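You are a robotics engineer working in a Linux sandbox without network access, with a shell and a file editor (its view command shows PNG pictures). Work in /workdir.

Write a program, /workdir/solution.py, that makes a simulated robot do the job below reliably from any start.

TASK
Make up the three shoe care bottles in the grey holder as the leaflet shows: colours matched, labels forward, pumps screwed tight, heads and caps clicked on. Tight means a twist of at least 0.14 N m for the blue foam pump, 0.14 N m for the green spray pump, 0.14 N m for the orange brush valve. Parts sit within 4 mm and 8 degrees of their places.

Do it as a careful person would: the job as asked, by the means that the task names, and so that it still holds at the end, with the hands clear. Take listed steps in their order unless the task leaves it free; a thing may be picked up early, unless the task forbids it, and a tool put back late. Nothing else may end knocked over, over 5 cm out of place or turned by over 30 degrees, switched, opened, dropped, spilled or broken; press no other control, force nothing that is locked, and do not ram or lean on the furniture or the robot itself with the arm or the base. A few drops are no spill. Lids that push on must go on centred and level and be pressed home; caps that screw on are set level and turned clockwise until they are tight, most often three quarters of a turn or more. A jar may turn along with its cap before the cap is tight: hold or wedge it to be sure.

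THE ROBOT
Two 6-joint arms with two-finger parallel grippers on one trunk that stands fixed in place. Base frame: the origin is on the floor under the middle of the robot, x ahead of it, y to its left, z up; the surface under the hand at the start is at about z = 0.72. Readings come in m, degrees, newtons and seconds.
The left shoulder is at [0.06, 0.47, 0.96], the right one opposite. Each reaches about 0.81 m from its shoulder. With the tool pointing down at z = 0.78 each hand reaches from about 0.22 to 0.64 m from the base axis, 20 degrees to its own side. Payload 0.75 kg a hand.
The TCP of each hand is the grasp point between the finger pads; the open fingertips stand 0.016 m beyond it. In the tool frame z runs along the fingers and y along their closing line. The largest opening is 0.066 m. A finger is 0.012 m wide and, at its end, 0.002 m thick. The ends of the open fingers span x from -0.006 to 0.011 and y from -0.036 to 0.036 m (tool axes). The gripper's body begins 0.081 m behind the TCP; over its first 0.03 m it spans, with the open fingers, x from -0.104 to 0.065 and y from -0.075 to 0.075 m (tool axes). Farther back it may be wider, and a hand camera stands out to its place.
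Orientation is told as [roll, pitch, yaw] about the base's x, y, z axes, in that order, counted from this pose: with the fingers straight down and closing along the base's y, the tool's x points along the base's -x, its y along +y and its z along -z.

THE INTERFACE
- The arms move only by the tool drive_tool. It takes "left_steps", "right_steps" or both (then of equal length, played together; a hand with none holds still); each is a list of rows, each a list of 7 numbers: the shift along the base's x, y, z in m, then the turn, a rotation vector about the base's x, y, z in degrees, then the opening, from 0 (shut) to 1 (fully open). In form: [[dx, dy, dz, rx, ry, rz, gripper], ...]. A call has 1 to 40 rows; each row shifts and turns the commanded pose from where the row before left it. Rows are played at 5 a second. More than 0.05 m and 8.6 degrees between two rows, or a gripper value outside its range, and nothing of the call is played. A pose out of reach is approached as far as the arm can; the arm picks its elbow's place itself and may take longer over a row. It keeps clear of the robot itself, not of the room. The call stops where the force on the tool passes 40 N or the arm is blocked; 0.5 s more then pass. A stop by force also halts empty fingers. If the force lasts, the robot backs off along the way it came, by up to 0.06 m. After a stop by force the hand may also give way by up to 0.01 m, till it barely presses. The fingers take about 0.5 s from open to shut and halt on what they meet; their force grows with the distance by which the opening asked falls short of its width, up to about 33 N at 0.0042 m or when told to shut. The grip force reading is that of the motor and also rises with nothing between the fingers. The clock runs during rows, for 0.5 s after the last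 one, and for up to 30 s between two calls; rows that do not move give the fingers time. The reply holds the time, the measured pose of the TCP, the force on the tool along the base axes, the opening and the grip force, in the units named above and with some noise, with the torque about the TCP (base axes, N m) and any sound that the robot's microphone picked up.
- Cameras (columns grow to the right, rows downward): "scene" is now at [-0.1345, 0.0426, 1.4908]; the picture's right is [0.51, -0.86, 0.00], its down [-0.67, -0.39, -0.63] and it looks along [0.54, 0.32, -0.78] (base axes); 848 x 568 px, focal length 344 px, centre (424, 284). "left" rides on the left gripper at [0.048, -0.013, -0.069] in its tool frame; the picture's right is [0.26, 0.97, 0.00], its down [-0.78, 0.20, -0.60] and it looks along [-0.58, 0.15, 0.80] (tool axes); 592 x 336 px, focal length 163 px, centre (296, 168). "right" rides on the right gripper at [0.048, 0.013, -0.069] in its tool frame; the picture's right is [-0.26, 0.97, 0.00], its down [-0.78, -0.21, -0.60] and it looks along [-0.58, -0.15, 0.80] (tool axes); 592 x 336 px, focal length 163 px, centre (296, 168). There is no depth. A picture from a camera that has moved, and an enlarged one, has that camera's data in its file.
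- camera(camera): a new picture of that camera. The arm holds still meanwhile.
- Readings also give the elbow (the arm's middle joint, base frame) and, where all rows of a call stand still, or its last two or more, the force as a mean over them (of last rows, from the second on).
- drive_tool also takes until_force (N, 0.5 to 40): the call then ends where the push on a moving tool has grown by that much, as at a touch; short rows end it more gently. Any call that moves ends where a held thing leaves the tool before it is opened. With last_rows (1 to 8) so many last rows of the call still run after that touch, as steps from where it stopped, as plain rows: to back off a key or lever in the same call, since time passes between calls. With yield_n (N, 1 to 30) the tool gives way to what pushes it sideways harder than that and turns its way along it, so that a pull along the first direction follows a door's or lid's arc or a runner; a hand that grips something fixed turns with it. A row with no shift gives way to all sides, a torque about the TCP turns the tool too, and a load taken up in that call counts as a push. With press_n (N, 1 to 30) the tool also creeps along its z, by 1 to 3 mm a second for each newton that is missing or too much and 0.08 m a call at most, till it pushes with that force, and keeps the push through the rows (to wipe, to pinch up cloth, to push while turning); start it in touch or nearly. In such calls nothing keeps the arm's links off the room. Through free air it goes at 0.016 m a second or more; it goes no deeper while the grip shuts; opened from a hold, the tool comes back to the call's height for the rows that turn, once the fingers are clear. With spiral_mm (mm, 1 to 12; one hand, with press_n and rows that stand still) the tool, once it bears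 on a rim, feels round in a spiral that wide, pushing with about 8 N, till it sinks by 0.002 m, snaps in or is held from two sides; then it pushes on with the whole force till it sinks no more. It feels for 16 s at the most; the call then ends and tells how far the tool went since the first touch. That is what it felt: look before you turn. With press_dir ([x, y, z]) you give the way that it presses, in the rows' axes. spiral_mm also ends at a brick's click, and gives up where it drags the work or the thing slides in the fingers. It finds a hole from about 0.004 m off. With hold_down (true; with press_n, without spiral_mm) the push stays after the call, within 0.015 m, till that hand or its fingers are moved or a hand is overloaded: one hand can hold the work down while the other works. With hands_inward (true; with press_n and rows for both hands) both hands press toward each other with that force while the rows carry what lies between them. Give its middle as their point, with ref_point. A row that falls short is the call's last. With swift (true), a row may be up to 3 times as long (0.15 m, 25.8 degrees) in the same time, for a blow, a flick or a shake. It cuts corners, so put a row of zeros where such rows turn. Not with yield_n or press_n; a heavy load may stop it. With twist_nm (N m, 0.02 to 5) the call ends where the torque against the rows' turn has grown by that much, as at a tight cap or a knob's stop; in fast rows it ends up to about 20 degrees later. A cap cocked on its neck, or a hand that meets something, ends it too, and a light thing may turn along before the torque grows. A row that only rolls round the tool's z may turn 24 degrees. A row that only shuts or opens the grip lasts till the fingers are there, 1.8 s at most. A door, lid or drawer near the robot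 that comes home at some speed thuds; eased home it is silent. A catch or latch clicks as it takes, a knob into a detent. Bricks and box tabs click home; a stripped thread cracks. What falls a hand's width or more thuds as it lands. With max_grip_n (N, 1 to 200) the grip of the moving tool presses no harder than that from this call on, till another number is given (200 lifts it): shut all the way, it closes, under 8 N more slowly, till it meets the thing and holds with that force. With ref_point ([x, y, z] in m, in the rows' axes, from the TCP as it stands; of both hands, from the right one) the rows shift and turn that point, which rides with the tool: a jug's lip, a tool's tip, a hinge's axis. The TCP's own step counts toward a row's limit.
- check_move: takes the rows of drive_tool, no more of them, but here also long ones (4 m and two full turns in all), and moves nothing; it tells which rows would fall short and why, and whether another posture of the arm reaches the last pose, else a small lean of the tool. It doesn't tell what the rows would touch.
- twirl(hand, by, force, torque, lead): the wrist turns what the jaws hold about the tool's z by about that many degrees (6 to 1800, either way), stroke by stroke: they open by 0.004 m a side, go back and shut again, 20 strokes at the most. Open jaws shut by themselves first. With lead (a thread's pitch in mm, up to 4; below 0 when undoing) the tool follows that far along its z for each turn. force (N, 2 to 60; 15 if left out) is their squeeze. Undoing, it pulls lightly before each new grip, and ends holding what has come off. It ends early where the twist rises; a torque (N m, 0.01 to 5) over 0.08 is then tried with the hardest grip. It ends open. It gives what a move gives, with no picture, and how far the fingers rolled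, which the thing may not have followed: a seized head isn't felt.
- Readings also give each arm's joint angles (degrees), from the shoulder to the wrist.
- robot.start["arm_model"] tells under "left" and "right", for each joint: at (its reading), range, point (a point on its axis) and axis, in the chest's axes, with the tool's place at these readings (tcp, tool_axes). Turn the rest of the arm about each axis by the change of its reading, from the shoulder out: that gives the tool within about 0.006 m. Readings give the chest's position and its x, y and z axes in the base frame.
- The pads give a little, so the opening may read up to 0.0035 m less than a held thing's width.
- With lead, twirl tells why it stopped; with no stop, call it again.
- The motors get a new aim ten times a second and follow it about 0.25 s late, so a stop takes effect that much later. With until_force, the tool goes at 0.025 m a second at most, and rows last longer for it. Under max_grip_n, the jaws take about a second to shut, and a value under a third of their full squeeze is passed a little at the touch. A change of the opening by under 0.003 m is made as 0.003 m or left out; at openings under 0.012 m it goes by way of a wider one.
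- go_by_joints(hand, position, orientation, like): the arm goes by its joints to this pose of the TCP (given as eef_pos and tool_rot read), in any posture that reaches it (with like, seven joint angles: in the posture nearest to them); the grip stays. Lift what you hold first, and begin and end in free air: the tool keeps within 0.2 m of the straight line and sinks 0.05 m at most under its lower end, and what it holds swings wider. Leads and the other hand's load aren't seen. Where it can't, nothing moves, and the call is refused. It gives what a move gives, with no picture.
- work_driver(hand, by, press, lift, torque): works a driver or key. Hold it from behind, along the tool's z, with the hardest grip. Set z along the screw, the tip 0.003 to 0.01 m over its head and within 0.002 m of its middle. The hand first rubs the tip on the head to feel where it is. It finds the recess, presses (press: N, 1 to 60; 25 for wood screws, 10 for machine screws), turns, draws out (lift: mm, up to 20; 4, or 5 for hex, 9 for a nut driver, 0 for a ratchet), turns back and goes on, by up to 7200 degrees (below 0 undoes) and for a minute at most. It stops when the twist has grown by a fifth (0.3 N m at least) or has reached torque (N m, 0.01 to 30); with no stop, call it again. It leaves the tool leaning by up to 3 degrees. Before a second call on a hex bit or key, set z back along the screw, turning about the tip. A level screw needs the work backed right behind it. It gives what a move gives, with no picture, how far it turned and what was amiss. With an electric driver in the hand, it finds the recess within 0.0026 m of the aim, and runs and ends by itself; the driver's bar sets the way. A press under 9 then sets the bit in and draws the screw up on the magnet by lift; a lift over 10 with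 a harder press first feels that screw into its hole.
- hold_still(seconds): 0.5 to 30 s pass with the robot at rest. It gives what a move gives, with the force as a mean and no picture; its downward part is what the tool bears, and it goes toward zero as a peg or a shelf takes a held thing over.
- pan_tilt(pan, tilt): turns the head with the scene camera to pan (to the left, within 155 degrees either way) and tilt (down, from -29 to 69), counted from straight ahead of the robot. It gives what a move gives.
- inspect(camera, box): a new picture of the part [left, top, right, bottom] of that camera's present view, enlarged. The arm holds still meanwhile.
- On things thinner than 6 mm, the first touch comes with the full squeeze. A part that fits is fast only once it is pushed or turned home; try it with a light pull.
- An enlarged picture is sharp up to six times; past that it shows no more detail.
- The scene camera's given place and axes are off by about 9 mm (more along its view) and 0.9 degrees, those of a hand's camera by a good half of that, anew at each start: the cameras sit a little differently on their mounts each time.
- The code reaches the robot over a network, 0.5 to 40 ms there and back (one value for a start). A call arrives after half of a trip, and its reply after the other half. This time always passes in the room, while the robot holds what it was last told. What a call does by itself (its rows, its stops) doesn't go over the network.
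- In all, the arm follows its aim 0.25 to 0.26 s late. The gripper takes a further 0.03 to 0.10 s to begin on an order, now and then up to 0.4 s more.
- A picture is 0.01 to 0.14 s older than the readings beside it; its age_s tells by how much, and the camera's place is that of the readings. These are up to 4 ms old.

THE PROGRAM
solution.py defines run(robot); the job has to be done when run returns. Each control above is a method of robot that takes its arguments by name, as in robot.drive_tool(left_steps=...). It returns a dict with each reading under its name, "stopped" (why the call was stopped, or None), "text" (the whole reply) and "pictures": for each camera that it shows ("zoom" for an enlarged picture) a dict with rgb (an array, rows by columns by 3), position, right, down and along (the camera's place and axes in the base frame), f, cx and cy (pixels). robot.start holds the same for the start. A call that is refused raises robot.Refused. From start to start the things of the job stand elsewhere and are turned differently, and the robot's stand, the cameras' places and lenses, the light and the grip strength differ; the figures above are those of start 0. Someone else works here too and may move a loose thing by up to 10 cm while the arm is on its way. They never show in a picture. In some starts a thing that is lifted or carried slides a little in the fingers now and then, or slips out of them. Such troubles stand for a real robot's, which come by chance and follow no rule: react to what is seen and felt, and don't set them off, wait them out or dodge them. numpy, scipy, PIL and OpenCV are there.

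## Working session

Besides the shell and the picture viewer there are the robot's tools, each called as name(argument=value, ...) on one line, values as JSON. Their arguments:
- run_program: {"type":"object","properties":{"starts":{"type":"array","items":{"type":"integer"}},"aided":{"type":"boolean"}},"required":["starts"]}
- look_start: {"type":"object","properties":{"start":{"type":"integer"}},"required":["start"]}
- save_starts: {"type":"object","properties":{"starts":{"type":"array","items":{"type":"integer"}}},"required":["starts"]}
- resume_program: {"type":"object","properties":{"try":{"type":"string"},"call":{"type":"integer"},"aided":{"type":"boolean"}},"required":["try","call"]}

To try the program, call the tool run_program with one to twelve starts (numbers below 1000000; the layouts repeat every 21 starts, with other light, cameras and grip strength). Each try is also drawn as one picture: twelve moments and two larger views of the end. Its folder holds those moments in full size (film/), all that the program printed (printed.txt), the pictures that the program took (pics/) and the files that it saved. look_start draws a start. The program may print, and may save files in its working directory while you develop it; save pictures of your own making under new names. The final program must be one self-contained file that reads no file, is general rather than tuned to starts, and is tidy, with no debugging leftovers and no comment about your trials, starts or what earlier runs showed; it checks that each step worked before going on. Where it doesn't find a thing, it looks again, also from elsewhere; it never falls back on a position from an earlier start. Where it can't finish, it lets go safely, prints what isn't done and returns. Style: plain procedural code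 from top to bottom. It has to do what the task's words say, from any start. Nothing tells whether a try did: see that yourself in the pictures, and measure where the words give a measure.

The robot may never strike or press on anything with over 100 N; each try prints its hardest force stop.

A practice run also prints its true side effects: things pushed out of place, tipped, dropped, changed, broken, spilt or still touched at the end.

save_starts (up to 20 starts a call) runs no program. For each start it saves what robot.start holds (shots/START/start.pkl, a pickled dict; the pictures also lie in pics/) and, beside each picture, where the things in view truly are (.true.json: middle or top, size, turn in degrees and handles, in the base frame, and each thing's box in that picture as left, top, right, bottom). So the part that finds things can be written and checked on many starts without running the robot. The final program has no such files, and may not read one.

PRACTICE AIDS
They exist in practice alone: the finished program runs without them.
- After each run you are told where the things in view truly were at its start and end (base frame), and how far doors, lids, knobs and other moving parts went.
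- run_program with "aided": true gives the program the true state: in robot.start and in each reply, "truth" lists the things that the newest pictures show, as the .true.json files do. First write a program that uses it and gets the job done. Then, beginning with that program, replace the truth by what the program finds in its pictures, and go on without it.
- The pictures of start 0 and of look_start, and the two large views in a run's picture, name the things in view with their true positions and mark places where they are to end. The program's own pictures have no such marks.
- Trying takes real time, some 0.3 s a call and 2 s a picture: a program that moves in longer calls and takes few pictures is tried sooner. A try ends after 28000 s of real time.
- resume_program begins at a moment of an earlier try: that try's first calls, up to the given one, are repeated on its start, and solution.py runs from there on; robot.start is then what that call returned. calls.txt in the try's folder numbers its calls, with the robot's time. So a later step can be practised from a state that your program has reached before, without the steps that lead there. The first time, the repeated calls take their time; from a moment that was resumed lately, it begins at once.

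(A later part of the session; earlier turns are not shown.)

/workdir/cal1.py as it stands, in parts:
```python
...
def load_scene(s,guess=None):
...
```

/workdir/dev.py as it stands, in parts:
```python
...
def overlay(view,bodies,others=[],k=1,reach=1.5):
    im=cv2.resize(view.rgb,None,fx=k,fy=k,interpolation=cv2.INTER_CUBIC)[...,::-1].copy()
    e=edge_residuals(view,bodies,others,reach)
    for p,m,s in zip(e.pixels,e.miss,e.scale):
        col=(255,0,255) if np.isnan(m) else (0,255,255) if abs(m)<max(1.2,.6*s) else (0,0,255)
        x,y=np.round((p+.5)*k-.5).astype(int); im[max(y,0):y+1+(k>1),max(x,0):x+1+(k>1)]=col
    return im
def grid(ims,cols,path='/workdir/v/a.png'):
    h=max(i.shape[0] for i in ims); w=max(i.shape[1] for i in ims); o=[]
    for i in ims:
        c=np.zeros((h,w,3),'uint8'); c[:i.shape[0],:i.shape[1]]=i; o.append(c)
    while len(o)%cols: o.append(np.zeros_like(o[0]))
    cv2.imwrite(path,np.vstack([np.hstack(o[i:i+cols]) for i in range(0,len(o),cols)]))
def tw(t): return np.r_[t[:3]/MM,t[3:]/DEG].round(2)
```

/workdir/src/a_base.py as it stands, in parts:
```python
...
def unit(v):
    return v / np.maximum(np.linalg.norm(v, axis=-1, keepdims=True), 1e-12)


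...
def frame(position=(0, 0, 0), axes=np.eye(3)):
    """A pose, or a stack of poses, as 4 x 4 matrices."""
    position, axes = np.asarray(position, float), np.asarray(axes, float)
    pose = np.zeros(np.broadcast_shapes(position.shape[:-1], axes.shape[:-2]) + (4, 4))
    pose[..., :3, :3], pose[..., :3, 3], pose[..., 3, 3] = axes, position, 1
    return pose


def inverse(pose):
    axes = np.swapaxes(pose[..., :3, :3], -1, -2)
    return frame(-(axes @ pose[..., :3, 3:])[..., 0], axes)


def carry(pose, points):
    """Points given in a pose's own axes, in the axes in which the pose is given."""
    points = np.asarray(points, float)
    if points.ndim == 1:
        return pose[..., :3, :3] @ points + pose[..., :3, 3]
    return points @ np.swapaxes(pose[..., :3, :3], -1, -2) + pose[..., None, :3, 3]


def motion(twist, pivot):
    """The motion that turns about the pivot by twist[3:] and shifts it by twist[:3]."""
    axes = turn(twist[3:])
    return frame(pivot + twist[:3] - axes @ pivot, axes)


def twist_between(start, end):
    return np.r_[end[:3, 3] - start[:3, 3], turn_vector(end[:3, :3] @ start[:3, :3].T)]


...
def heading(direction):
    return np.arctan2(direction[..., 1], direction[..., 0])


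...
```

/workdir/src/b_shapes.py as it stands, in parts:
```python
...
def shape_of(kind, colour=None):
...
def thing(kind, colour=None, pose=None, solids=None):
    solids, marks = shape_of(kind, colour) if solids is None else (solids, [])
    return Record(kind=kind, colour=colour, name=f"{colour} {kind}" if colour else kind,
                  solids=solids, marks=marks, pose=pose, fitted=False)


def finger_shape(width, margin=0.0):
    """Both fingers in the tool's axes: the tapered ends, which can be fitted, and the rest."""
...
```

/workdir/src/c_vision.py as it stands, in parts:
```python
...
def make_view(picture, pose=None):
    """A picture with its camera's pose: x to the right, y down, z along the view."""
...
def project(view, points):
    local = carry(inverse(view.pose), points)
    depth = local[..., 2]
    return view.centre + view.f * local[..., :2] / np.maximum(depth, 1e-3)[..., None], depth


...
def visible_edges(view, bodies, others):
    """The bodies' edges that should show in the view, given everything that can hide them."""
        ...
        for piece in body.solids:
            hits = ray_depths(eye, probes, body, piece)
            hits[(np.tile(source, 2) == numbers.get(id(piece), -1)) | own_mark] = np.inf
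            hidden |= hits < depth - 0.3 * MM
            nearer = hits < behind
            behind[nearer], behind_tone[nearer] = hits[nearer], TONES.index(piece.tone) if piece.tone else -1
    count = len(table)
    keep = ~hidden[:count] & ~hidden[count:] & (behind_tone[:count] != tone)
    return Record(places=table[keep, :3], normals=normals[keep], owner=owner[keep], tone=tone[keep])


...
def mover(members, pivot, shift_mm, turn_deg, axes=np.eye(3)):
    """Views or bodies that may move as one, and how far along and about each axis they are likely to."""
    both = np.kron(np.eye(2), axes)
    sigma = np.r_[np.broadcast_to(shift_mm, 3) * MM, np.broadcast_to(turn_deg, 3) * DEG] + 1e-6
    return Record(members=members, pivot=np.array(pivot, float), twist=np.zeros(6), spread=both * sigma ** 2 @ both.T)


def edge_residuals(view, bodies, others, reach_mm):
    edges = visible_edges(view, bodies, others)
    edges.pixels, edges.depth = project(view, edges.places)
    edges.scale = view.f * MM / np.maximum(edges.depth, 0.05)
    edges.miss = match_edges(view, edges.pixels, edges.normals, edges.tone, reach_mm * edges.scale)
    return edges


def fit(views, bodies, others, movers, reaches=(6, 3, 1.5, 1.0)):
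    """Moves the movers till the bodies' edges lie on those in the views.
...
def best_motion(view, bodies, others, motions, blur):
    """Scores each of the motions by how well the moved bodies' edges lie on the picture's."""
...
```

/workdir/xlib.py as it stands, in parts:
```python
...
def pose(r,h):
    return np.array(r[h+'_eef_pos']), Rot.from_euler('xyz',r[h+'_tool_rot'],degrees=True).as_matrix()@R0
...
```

View /workdir/v/a.png

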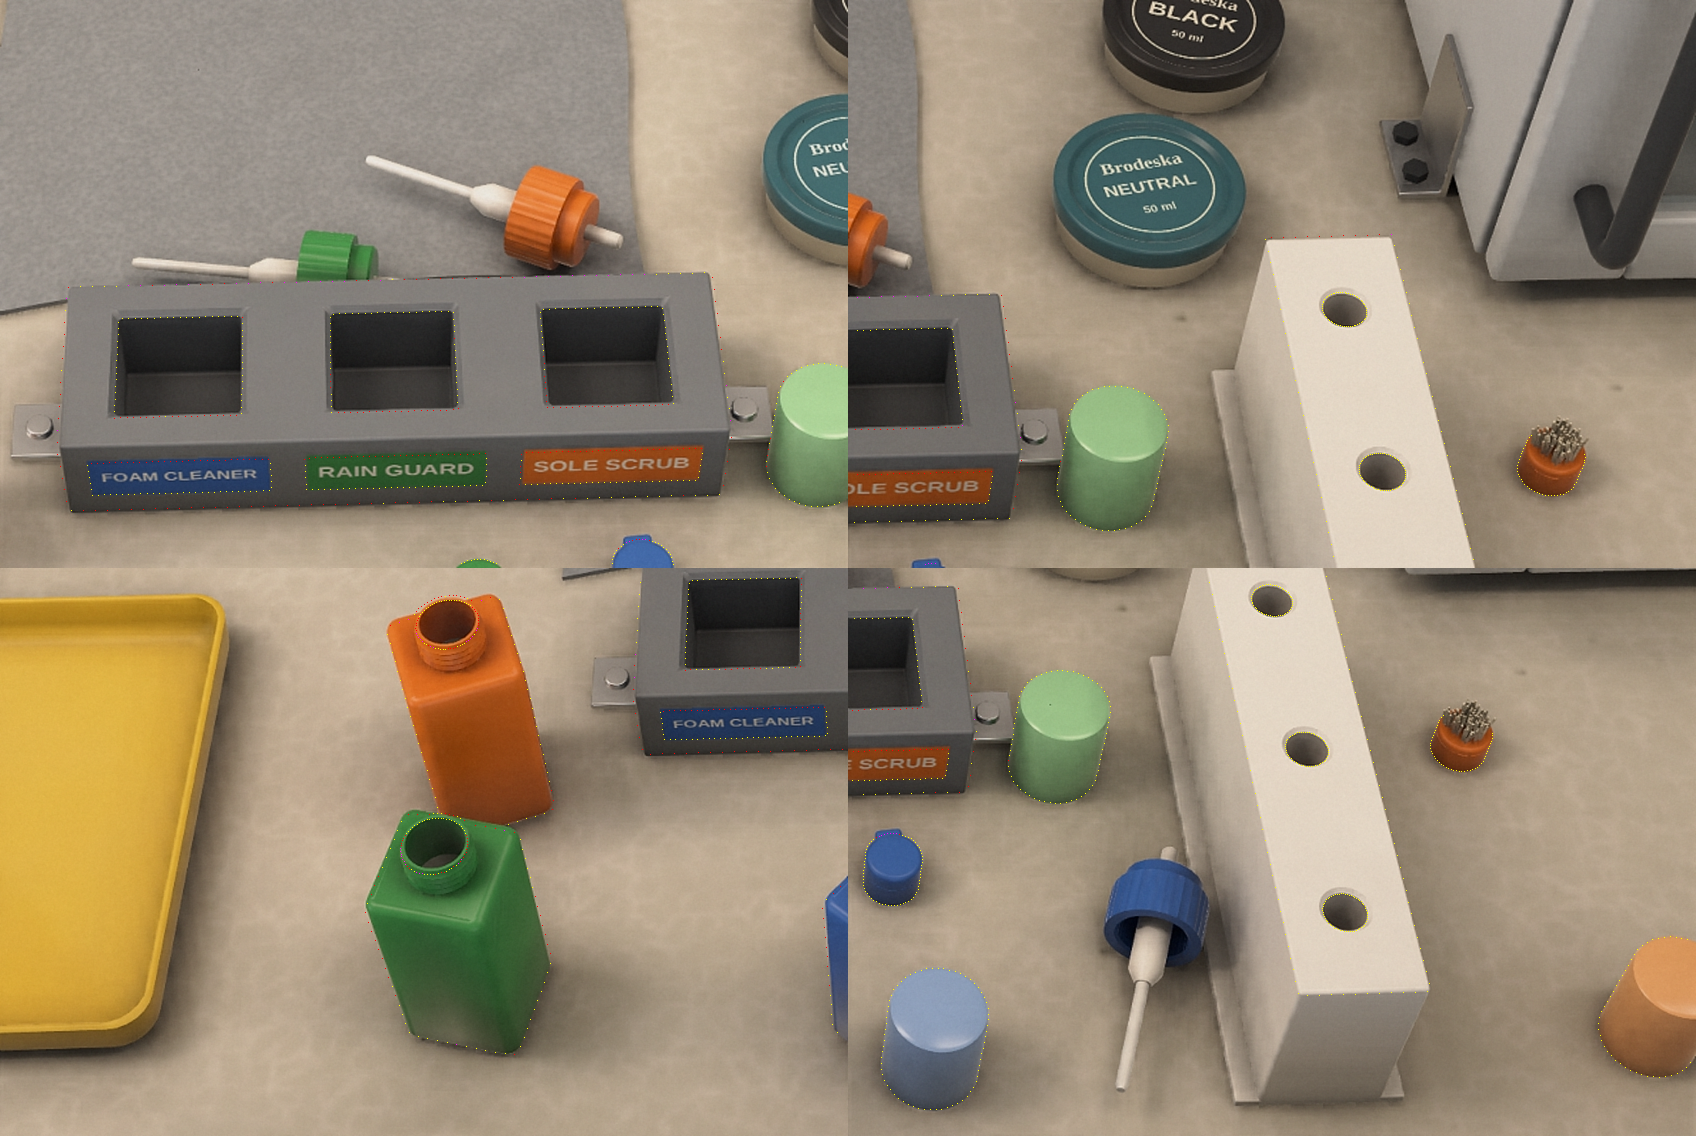

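```bash
cd /workdir; python3 - <<'E'
s=open('src/c_vision.py').read()
s=s.replace("""    return Record(places=table[keep, :3], normals=normals[keep], owner=owner[keep], tone=tone[keep])
""","""    visible_edges.pieces = [pieces[k] for k in source[keep]]  #DBG
    return Record(places=table[keep, :3], normals=normals[keep], owner=owner[keep], tone=tone[keep])
""")
open('src/c_vision.py','w').write(s)
E
cat > cal2.py <<'E'
from cal1 import *
import xlib
def mount(h):
    s=1 if h=='left' else -1
    al=unit(np.array([-0.577,0.1525*s,0.802])); ri=unit(np.array([0.256*s,0.967,0])); ri=unit(ri-al*(ri@al))
    return frame((0.048,-0.013*s,-0.069),np.c_[ri,np.cross(al,ri),al])
def hand_views(S):
    out=[]
    for h,r,pic in S.log[7:]:
        v=make_view(pic); v.read=v.pose; v.h=h; v.r=r
        fing=thing('fingers',pose=v.pose@inverse(mount(h)),solids=finger_shape(0.066,4)); v.screens=[fing]
        bodies=S.parts+[S.H,S.K]; eye=v.pose[:3,3]
        M=np.array([motion(np.r_[0,0,0,v.pose[:3,:3]@np.array([a,b,c])*DEG],eye) for a in np.arange(-9,9.1,1) for b in np.arange(-9,9.1,1) for c in (-6,-3,0,3,6)])
        m=M[best_motion(v,bodies,[],M,3).argmax()]
        v.pose=inverse(m)@v.pose; fing.pose=inverse(m)@fing.pose
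        v.res=fit([v],bodies,[],[mover([v,fing],eye,15,4)],(14,10,6,4,3,1.5,1))
        out.append(v)
    return out
if __name__=='__main__':
    A={}
    for s in (1,3,9,22):
        S=load_scene(s); S.hv=hand_views(S); A[s]=S
        print([round(v.res.agreed.sum()/v.res.expected.sum(),2) for v in S.hv])
    for v in S.hv[:12]+S.hv[28:40]: print(v.h,tw(twist_between(v.read,v.pose)),tw(np.sqrt(np.diag(v.res.spread))))
    grid([overlay(v,S.parts+[S.H,S.K]) for v in S.hv[:6]+S.hv[28:31]],3)
    pickle.dump(A,open('cal.pkl','wb'))
E
time python3 cal2.py | sed 's/np.float64//g'
```

```text
1 cam [ 9.68  0.1  -0.4   1.15 -0.5   0.11] [0.51 0.57 0.56 0.82 1.   0.99 0.91 1.   1.  ]
[ 0.4692 -0.0202  0.72  ] -0.25301555452324775 [ 0.3957 -0.2456  0.72  ] 0.2530674708120712 [0.5807 0.9737]
[(0.87), (0.73), (0.87), (0.73), (0.75), (0.76), (0.73), (0.73), (0.75), (0.82), (0.8), (0.7), (0.85), (0.77), (0.84), (0.71), (0.76), (0.72), (0.76), (0.81), (0.74), (0.78), (0.76), (0.83), (0.77), (0.77), (0.74), (0.77), (0.86), (0.73), (0.85), (0.89), (0.82), (0.76), (0.84), (0.83), (0.83), (0.88), (0.81), (0.8), (0.85), (0.81), (0.8), (0.8), (0.79), (0.77), (0.82), (0.82), (0.86), (0.89), (0.87), (0.79), (0.79), (0.8), (0.78), (0.9)]
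3 cam [-7.45  2.66 -2.49  0.08  0.51  0.68] [0.6  0.47 0.54 0.87 0.75 1.   1.   1.   1.  ]
[ 0.52   -0.0202  0.72  ] 0.10280240543372544 [ 0.445  -0.2452  0.72  ] -0.10187122342319 [0.6429 1.    ]
[(0.79), (0.8), (0.76), (0.77), (0.81), (0.74), (0.8), (0.81), (0.82), (0.72), (0.65), (0.85), (0.69), (0.78), (0.76), (0.73), (0.73), (0.74), (0.74), (0.7), (0.67), (0.66), (0.7), (0.69), (0.66), (0.66), (0.63), (0.75), (0.84), (0.8), (0.7), (0.83), (0.84), (0.85), (0.84), (0.84), (0.82), (0.79), (0.78), (0.88), (0.83), (0.88), (0.82), (0.85), (0.85), (0.85), (0.85), (0.8), (0.87), (0.81), (0.84), (0.81), (0.75), (0.78), (0.76), (0.83)]
9 cam [ 2.5  -5.69  3.13  0.63  1.22 -0.46] [0.44 0.4  0.41 0.88 0.98 0.93 1.   1.   0.9 ]
[ 0.4693 -0.02    0.72  ] -0.29046587549596886 [ 0.3952 -0.2452  0.72  ] 0.12988140193141967 [0.64   0.9914]
[(0.79), (0.88), (0.85), (0.81), (0.81), (0.94), (0.82), (0.81), (0.82), (0.97), (0.82), (0.74), (0.87), (0.79), (0.88), (0.85), (0.76), (0.75), (0.76), (0.78), (0.78), (0.83), (0.83), (0.83), (0.77), (0.76), (0.77), (0.78), (0.84), (0.76), (0.72), (0.85), (0.78), (0.86), (0.83), (0.82), (0.82), (0.81), (0.9), (0.78), (0.86), (0.72), (0.82), (0.82), (0.8), (0.81), (0.83), (0.82), (0.78), (0.84), (0.79), (0.92), (0.79), (0.78), (0.8), (0.83)]
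22 cam [ 8.57 -4.71 17.65 -0.53  0.3   0.79] [0.45 0.59 0.6  0.82 1.   0.94 0.97 1.   1.  ]
[ 0.469 -0.02   0.72 ] -0.17701728652594967 [ 0.3959 -0.2456  0.72  ] 0.275230134542185 [0.5386 0.9761]
[(0.76), (0.71), (0.76), (0.68), (0.69), (0.76), (0.71), (0.74), (0.74), (0.73), (0.76), (0.63), (0.74), (0.77), (0.83), (0.67), (0.67), (0.7), (0.65), (0.76), (0.7), (0.72), (0.77), (0.79), (0.7), (0.69), (0.69), (0.72), (0.84), (0.7), (0.88), (0.89), (0.78), (0.72), (0.85), (0.85), (0.86), (0.91), (0.8), (0.73), (0.81), (0.78), (0.81), (0.78), (0.74), (0.76), (0.78), (0.81), (0.86), (0.89), (0.85), (0.84), (0.77), (0.77), (0.77), (0.87)]
left [-0.87  6.54  0.6   2.19 -1.52 -1.04] [0.78 0.35 0.58 0.1  0.21 0.09]
left [-10.1   -1.61   4.8    3.61  -2.66  -0.51] [1.06 1.22 0.5  0.29 0.24 0.11]
left [-5.6   1.47  0.67  2.06 -1.85 -0.09] [1.08 1.02 0.43 0.21 0.23 0.09]
left [-5.43 -5.82 -0.25  1.52 -1.79 -1.34] [0.42 0.54 0.43 0.09 0.12 0.08]
left [-4.58 -2.88  1.04  1.11 -1.59 -1.77] [0.34 0.41 0.35 0.05 0.1  0.05]
left [-4.39  2.98  2.13  3.16 -1.38 -1.21] [1.51 0.91 0.77 0.23 0.3  0.14]
left [-4.74  6.23 -0.85  2.45 -1.48 -1.17] [0.96 0.49 0.86 0.15 0.28 0.11]
left [-3.72  5.85 -1.17  2.4  -1.22 -1.06] [0.94 0.53 0.78 0.15 0.26 0.12]
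left [-4.24  5.85 -1.52  2.44 -1.39 -1.1 ] [0.92 0.52 0.83 0.16 0.27 0.12]
left [ 0.21 -0.01  1.95  3.8  -0.17 -1.19] [1.19 0.8  1.1  0.22 0.27 0.11]
left [17.28 -1.89  3.49  3.74  1.04 -0.9 ] [2.63 1.82 2.63 0.36 0.56 0.21]
left [-4.27 -4.63  0.78  2.85 -1.47 -0.91] [0.55 1.1  0.44 0.22 0.16 0.1 ]
right [ 4.32 -4.2  -6.44 -0.17 -1.59 -0.3 ] [0.65 0.62 0.44 0.11 0.17 0.05]
right [ 5.26 -0.7  -8.03 -0.77 -0.86 -1.31] [0.63 0.67 0.34 0.15 0.16 0.08]
right [ 2.54 -0.36 -9.76 -0.6  -2.16 -0.75] [0.83 0.57 0.41 0.11 0.21 0.06]
right [ 6.83 -0.09 -8.3  -1.24 -0.63 -1.04] [1.26 0.78 0.34 0.17 0.31 0.05]
right [ 5.54 -3.55 -6.08  0.01 -1.08  0.19] [0.38 0.37 0.37 0.07 0.11 0.04]
right [ 6.06 -4.12 -4.5   0.15 -0.44 -0.11] [0.47 0.35 0.41 0.06 0.13 0.04]
right [ 4.34 -4.45 -6.62 -0.45 -0.9  -0.88] [0.91 0.52 0.42 0.09 0.19 0.05]
right [ 4.21 -4.26 -6.85 -0.49 -0.84 -0.84] [0.92 0.52 0.43 0.09 0.19 0.05]
right [ 3.68 -4.33 -6.71 -0.45 -0.91 -0.84] [0.87 0.5  0.4  0.09 0.18 0.05]
right [ 5.12 -0.93 -8.79 -0.97 -1.43 -0.9 ] [1.07 0.8  0.36 0.15 0.24 0.06]
right [ 2.21 -1.88 -8.25 -0.87 -1.14 -0.97] [0.85 0.65 0.44 0.16 0.2  0.09]
right [10.9   1.26 -3.55 -0.71  0.6  -0.36] [1.04 0.75 0.5  0.14 0.21 0.08]
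real	0m43.143s
user	0m40.801s
sys	0m3.820s
```

View /workdir/v/a.png

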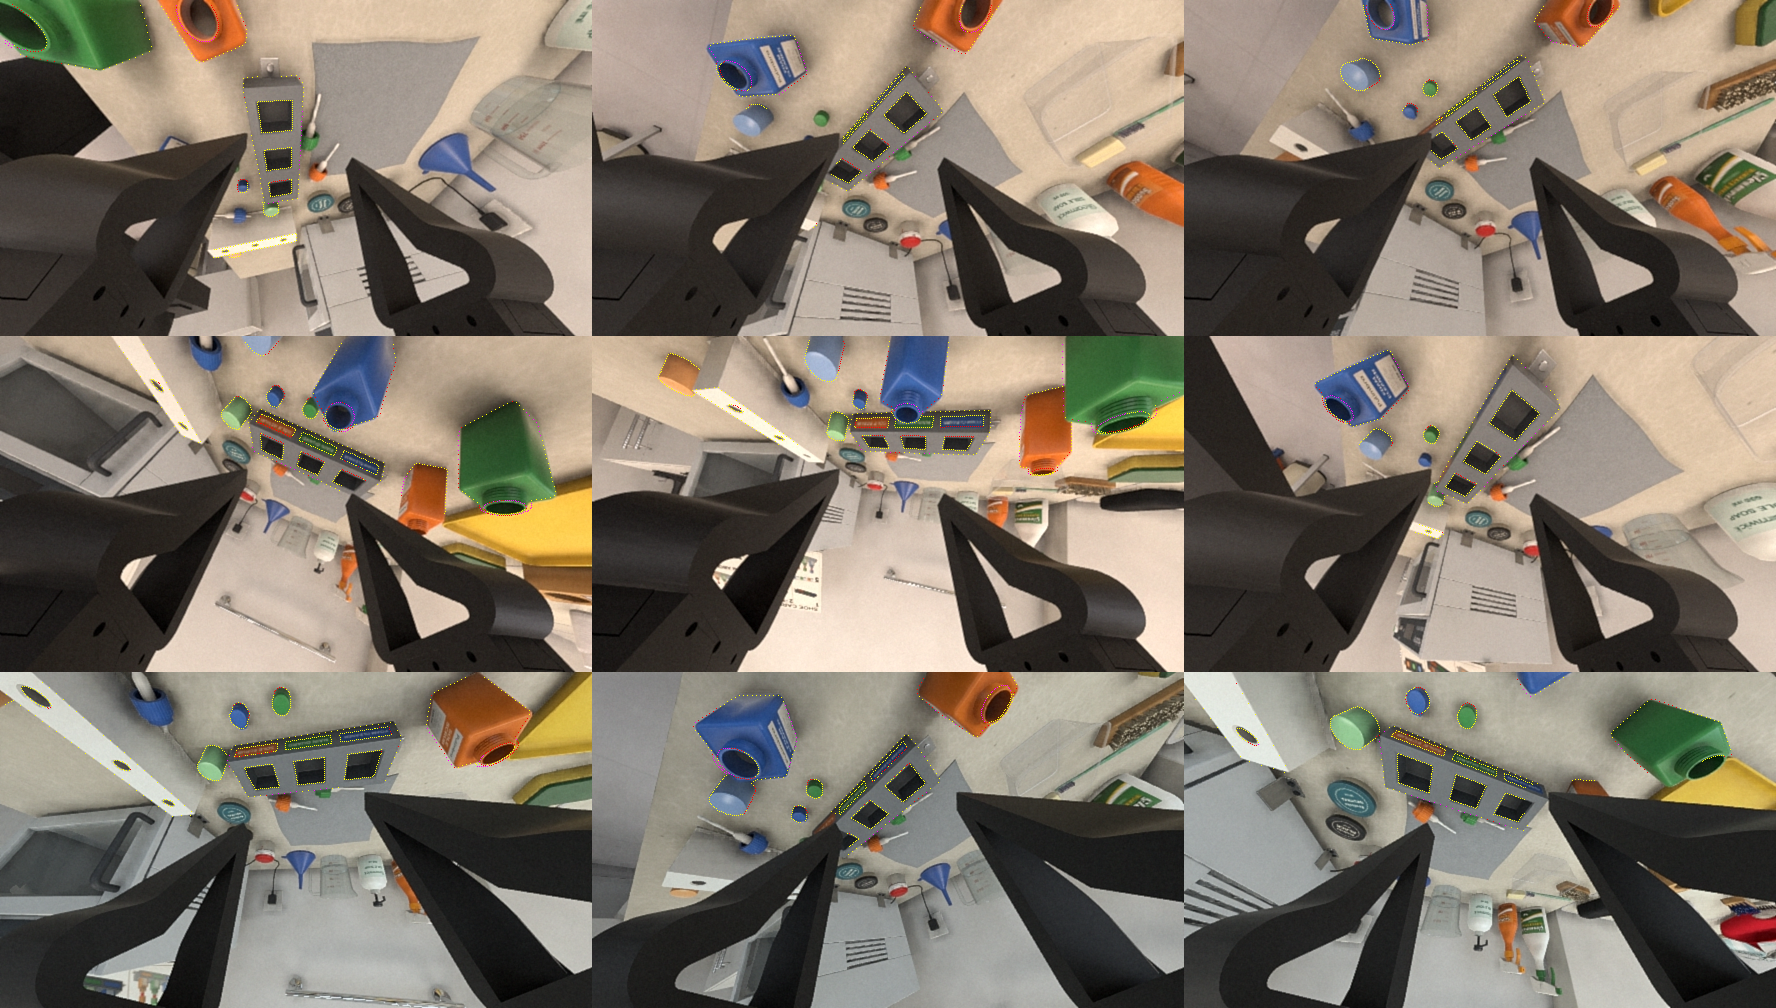

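```bash
cd /workdir; cat > dimfit.py <<'E'
from dev import *
import dev
def hull_off(view,pts,pixels,normals):
    px,z=project(view,pts); px=px[z>0.012]
    return ((px[None]-pixels[:,None])*normals[:,None]).sum(-1).max(1)
def reshape(b):
    if b.kind=='fingers': b.solids=finger_shape(b.width); b.marks=[]
    else: b.solids,b.marks=shape_of(b.kind,b.colour)
def dimfit(groups,keys,reaches=(3,2,1.5,1.5,1.5),prior=2.0):
    """groups: list of (viewsets, movers); viewsets: list of (view,bodies,others)"""
    nk=len(keys)
    for reach in reaches:
        shapes={}
        def pert(b):
            key=(b.kind,b.colour,getattr(b,'width',0))
            if key not in shapes:
                L=[]
                for k in keys:
                    h=0.1 if not k.startswith('fs') else 0.003
                    D[k]+=h; c=Record(kind=b.kind,colour=b.colour,width=getattr(b,'width',0)); reshape(c); D[k]-=h
                    L.append((h,c.solids+c.marks))
                shapes[key]=L
            return shapes[key]
        SA=np.diag([1/(prior if not k.startswith('fs') else 0.05)**2 for k in keys]); Sb=np.zeros(nk); keep=[]; allr=[]
        for vs,movers in groups:
            n=6*len(movers); A=np.zeros((n+nk,n+nk)); b=np.zeros(n+nk)
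            for k,mv in enumerate(movers):
                P=np.linalg.inv(mv.spread); A[6*k:6*k+6,6*k:6*k+6]+=P; b[6*k:6*k+6]-=P@mv.twist
            for view,bodies,others in vs:
                e=edge_residuals(view,bodies,others,reach); pcs=np.array([id(p) for p in visible_edges.pieces])
                if not len(pcs): continue
                flat=np.sum(e.normals*(e.pixels-view.centre),axis=1)/view.f
                pull=np.c_[e.normals,-flat]@view.pose[:3,:3].T*(view.f/e.depth)[:,None]
                cols=[];J=[]
                for k,mv in enumerate(movers):
                    moves=np.array([any(x is m for m in mv.members) for x in bodies],float)[e.owner]-any(view is m for m in mv.members)
                    if moves.any():
                        J.append(np.c_[pull,np.cross(e.places-mv.pivot-mv.twist[:3],pull)]*moves[:,None]); cols+=range(6*k,6*k+6)
                Jd=np.zeros((len(pull),nk))
                for body in bodies:
                    for j,p in enumerate(body.solids+body.marks):
                        sel=pcs==id(p)
                        if not sel.any(): continue
                        o0=hull_off(view,carry(body.pose,p.points),e.pixels[sel],e.normals[sel])
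                        for k,(h,L) in enumerate(pert(body)):
                            if not np.allclose(L[j].points,p.points,atol=1e-8):
                                q=L[j].points; vis=project(view,carry(body.pose,p.points))[1]>0.012
                                px=project(view,carry(body.pose,p.points))[0]; px2=project(view,carry(body.pose,q))[0]
                                o=((px[None]-e.pixels[sel][:,None])*e.normals[sel][:,None]).sum(-1); o[:,~vis]=-1e9
                                w=np.exp((o-o.max(1,keepdims=True))/0.02)/(np.linalg.norm(px[None]-e.pixels[sel][:,None],axis=-1)+.5); w/=w.sum(1,keepdims=True)
                                Jd[sel,k]=(w*((px2-px)[None]*e.normals[sel][:,None]).sum(-1)).sum(1)/h
                J=np.hstack(J+[Jd]); cols+=range(n,n+nk); ok=~np.isnan(e.miss)
                gate=np.maximum(.7,.4*reach*e.scale)[ok]; m=e.miss[ok]; J=J[ok]
                w=1/(1+(m/gate)**2)**2/np.hypot(1,.5*e.scale[ok])**2
                A[np.ix_(cols,cols)]+=J.T*w@J; b[cols]+=J.T*w@m; allr.append(np.abs(m))
            Ai=np.linalg.inv(A[:n,:n]); B=A[:n,n:]
            SA+=A[n:,n:]-B.T@Ai@B; Sb+=b[n:]-B.T@Ai@b[:n]; keep.append((Ai,B,b[:n]))
        d=np.linalg.solve(SA,Sb)*1.3
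        for k,x in zip(keys,d): D[k]+=x
        for (vs,movers),(Ai,B,b) in zip(groups,keep):
            st=Ai@(b-B@d)
            for k,mv in enumerate(movers):
                m=motion(st[6*k:6*k+6],mv.pivot+mv.twist[:3]); mv.twist=mv.twist+st[6*k:6*k+6]
                for x in mv.members: x.pose=m@x.pose
            for x in {id(x):x for v,bs,o in vs for x in bs}.values(): reshape(x)
        print('med',np.median(np.concatenate(allr)).round(3),'step',np.abs(d).max().round(2),flush=True)
    print(', '.join(f'{k}={D[k]:.2f}({s:.2f})' for k,s in zip(keys,np.sqrt(np.diag(np.linalg.inv(SA))))))
E
cat > cal3.py <<'E'
from dimfit import *
A=pickle.load(open('cal.pkl','rb')); G=[]
for s,S in A.items():
    B=S.parts+[S.H,S.K]
    mv=[]
    for b in S.parts:
        m=mover([b],np.r_[b.truth['centre'][:2],.72],(.2,.2,0),(0,0,.5)); m.twist[:3]=b.pose[:3,3]-m.pivot; mv.append(m)
    mv+=[mover([b],b.pose[:3,3],(2,2,0),(0,0,1)) for b in (S.H,S.K)]+[mover(S.views,S.base.pose[:3,3],10,1)]+[mover([v]+v.screens,v.pose[:3,3],10,3) for v in S.hv]
    G.append(([(v,B,[]) for v in S.views+S.hv],mv))
dimfit(G,'bw bround bh btop nr nin hr hh brush capr caph capb hb HL HW HH pitch pk pz LW L0 L1 RL RW RH hole hpitch holez'.split(),(4,3,3,2,2,2,1.5,1.5))
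for S in A.values(): print(S.H.pose[:3,3],heading(S.H.pose[:3,0])/DEG,S.K.pose[:3,3])
pickle.dump(A,open('cal3.pkl','wb'))
grid([overlay(v,S.parts+[S.H,S.K],k=2)[:400] for v in (S.hv[0],S.hv[4],S.hv[29])]+[overlay(S.views[4],S.parts,k=2)[:1000,600:1400]],2)
E
time python3 cal3.py
```

```text
med 0.519 step 2.91
med 0.344 step 1.02
med 0.311 step 0.7
med 0.303 step 0.19
med 0.299 step 0.13
med 0.296 step 0.07
med 0.295 step 0.08
med 0.292 step 0.08
bw=20.84(0.02), bround=4.93(0.08), bh=89.08(0.08), btop=102.14(0.06), nr=10.04(0.04), nin=9.52(0.01), hr=9.69(0.03), hh=15.81(0.09), brush=13.29(0.45), capr=16.92(0.01), caph=39.09(0.24), capb=0.23(0.25), hb=-0.65(0.05), HL=114.81(0.04), HW=35.82(0.03), HH=39.74(0.08), pitch=75.13(0.02), pk=21.51(0.01), pz=37.63(0.05), LW=31.42(0.03), L0=10.26(0.04), L1=31.64(0.04), RL=100.03(0.06), RW=21.93(0.02), RH=74.93(0.07), hole=7.18(0.02), hpitch=68.01(0.04), holez=74.30(0.07)
[ 0.4684 -0.02    0.72  ] -0.010180178641557465 [ 0.3953 -0.2452  0.72  ]
[ 0.518 -0.02   0.72 ] -0.02933476137060332 [ 0.4448 -0.245   0.72  ]
[ 0.4681 -0.02    0.72  ] -0.03470845802643633 [ 0.3949 -0.2451  0.72  ]
[ 0.4683 -0.0201  0.72  ] -0.0066443705390948505 [ 0.3954 -0.2453  0.72  ]
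real	1m19.333s
user	2m27.920s
sys	0m3.099s
```

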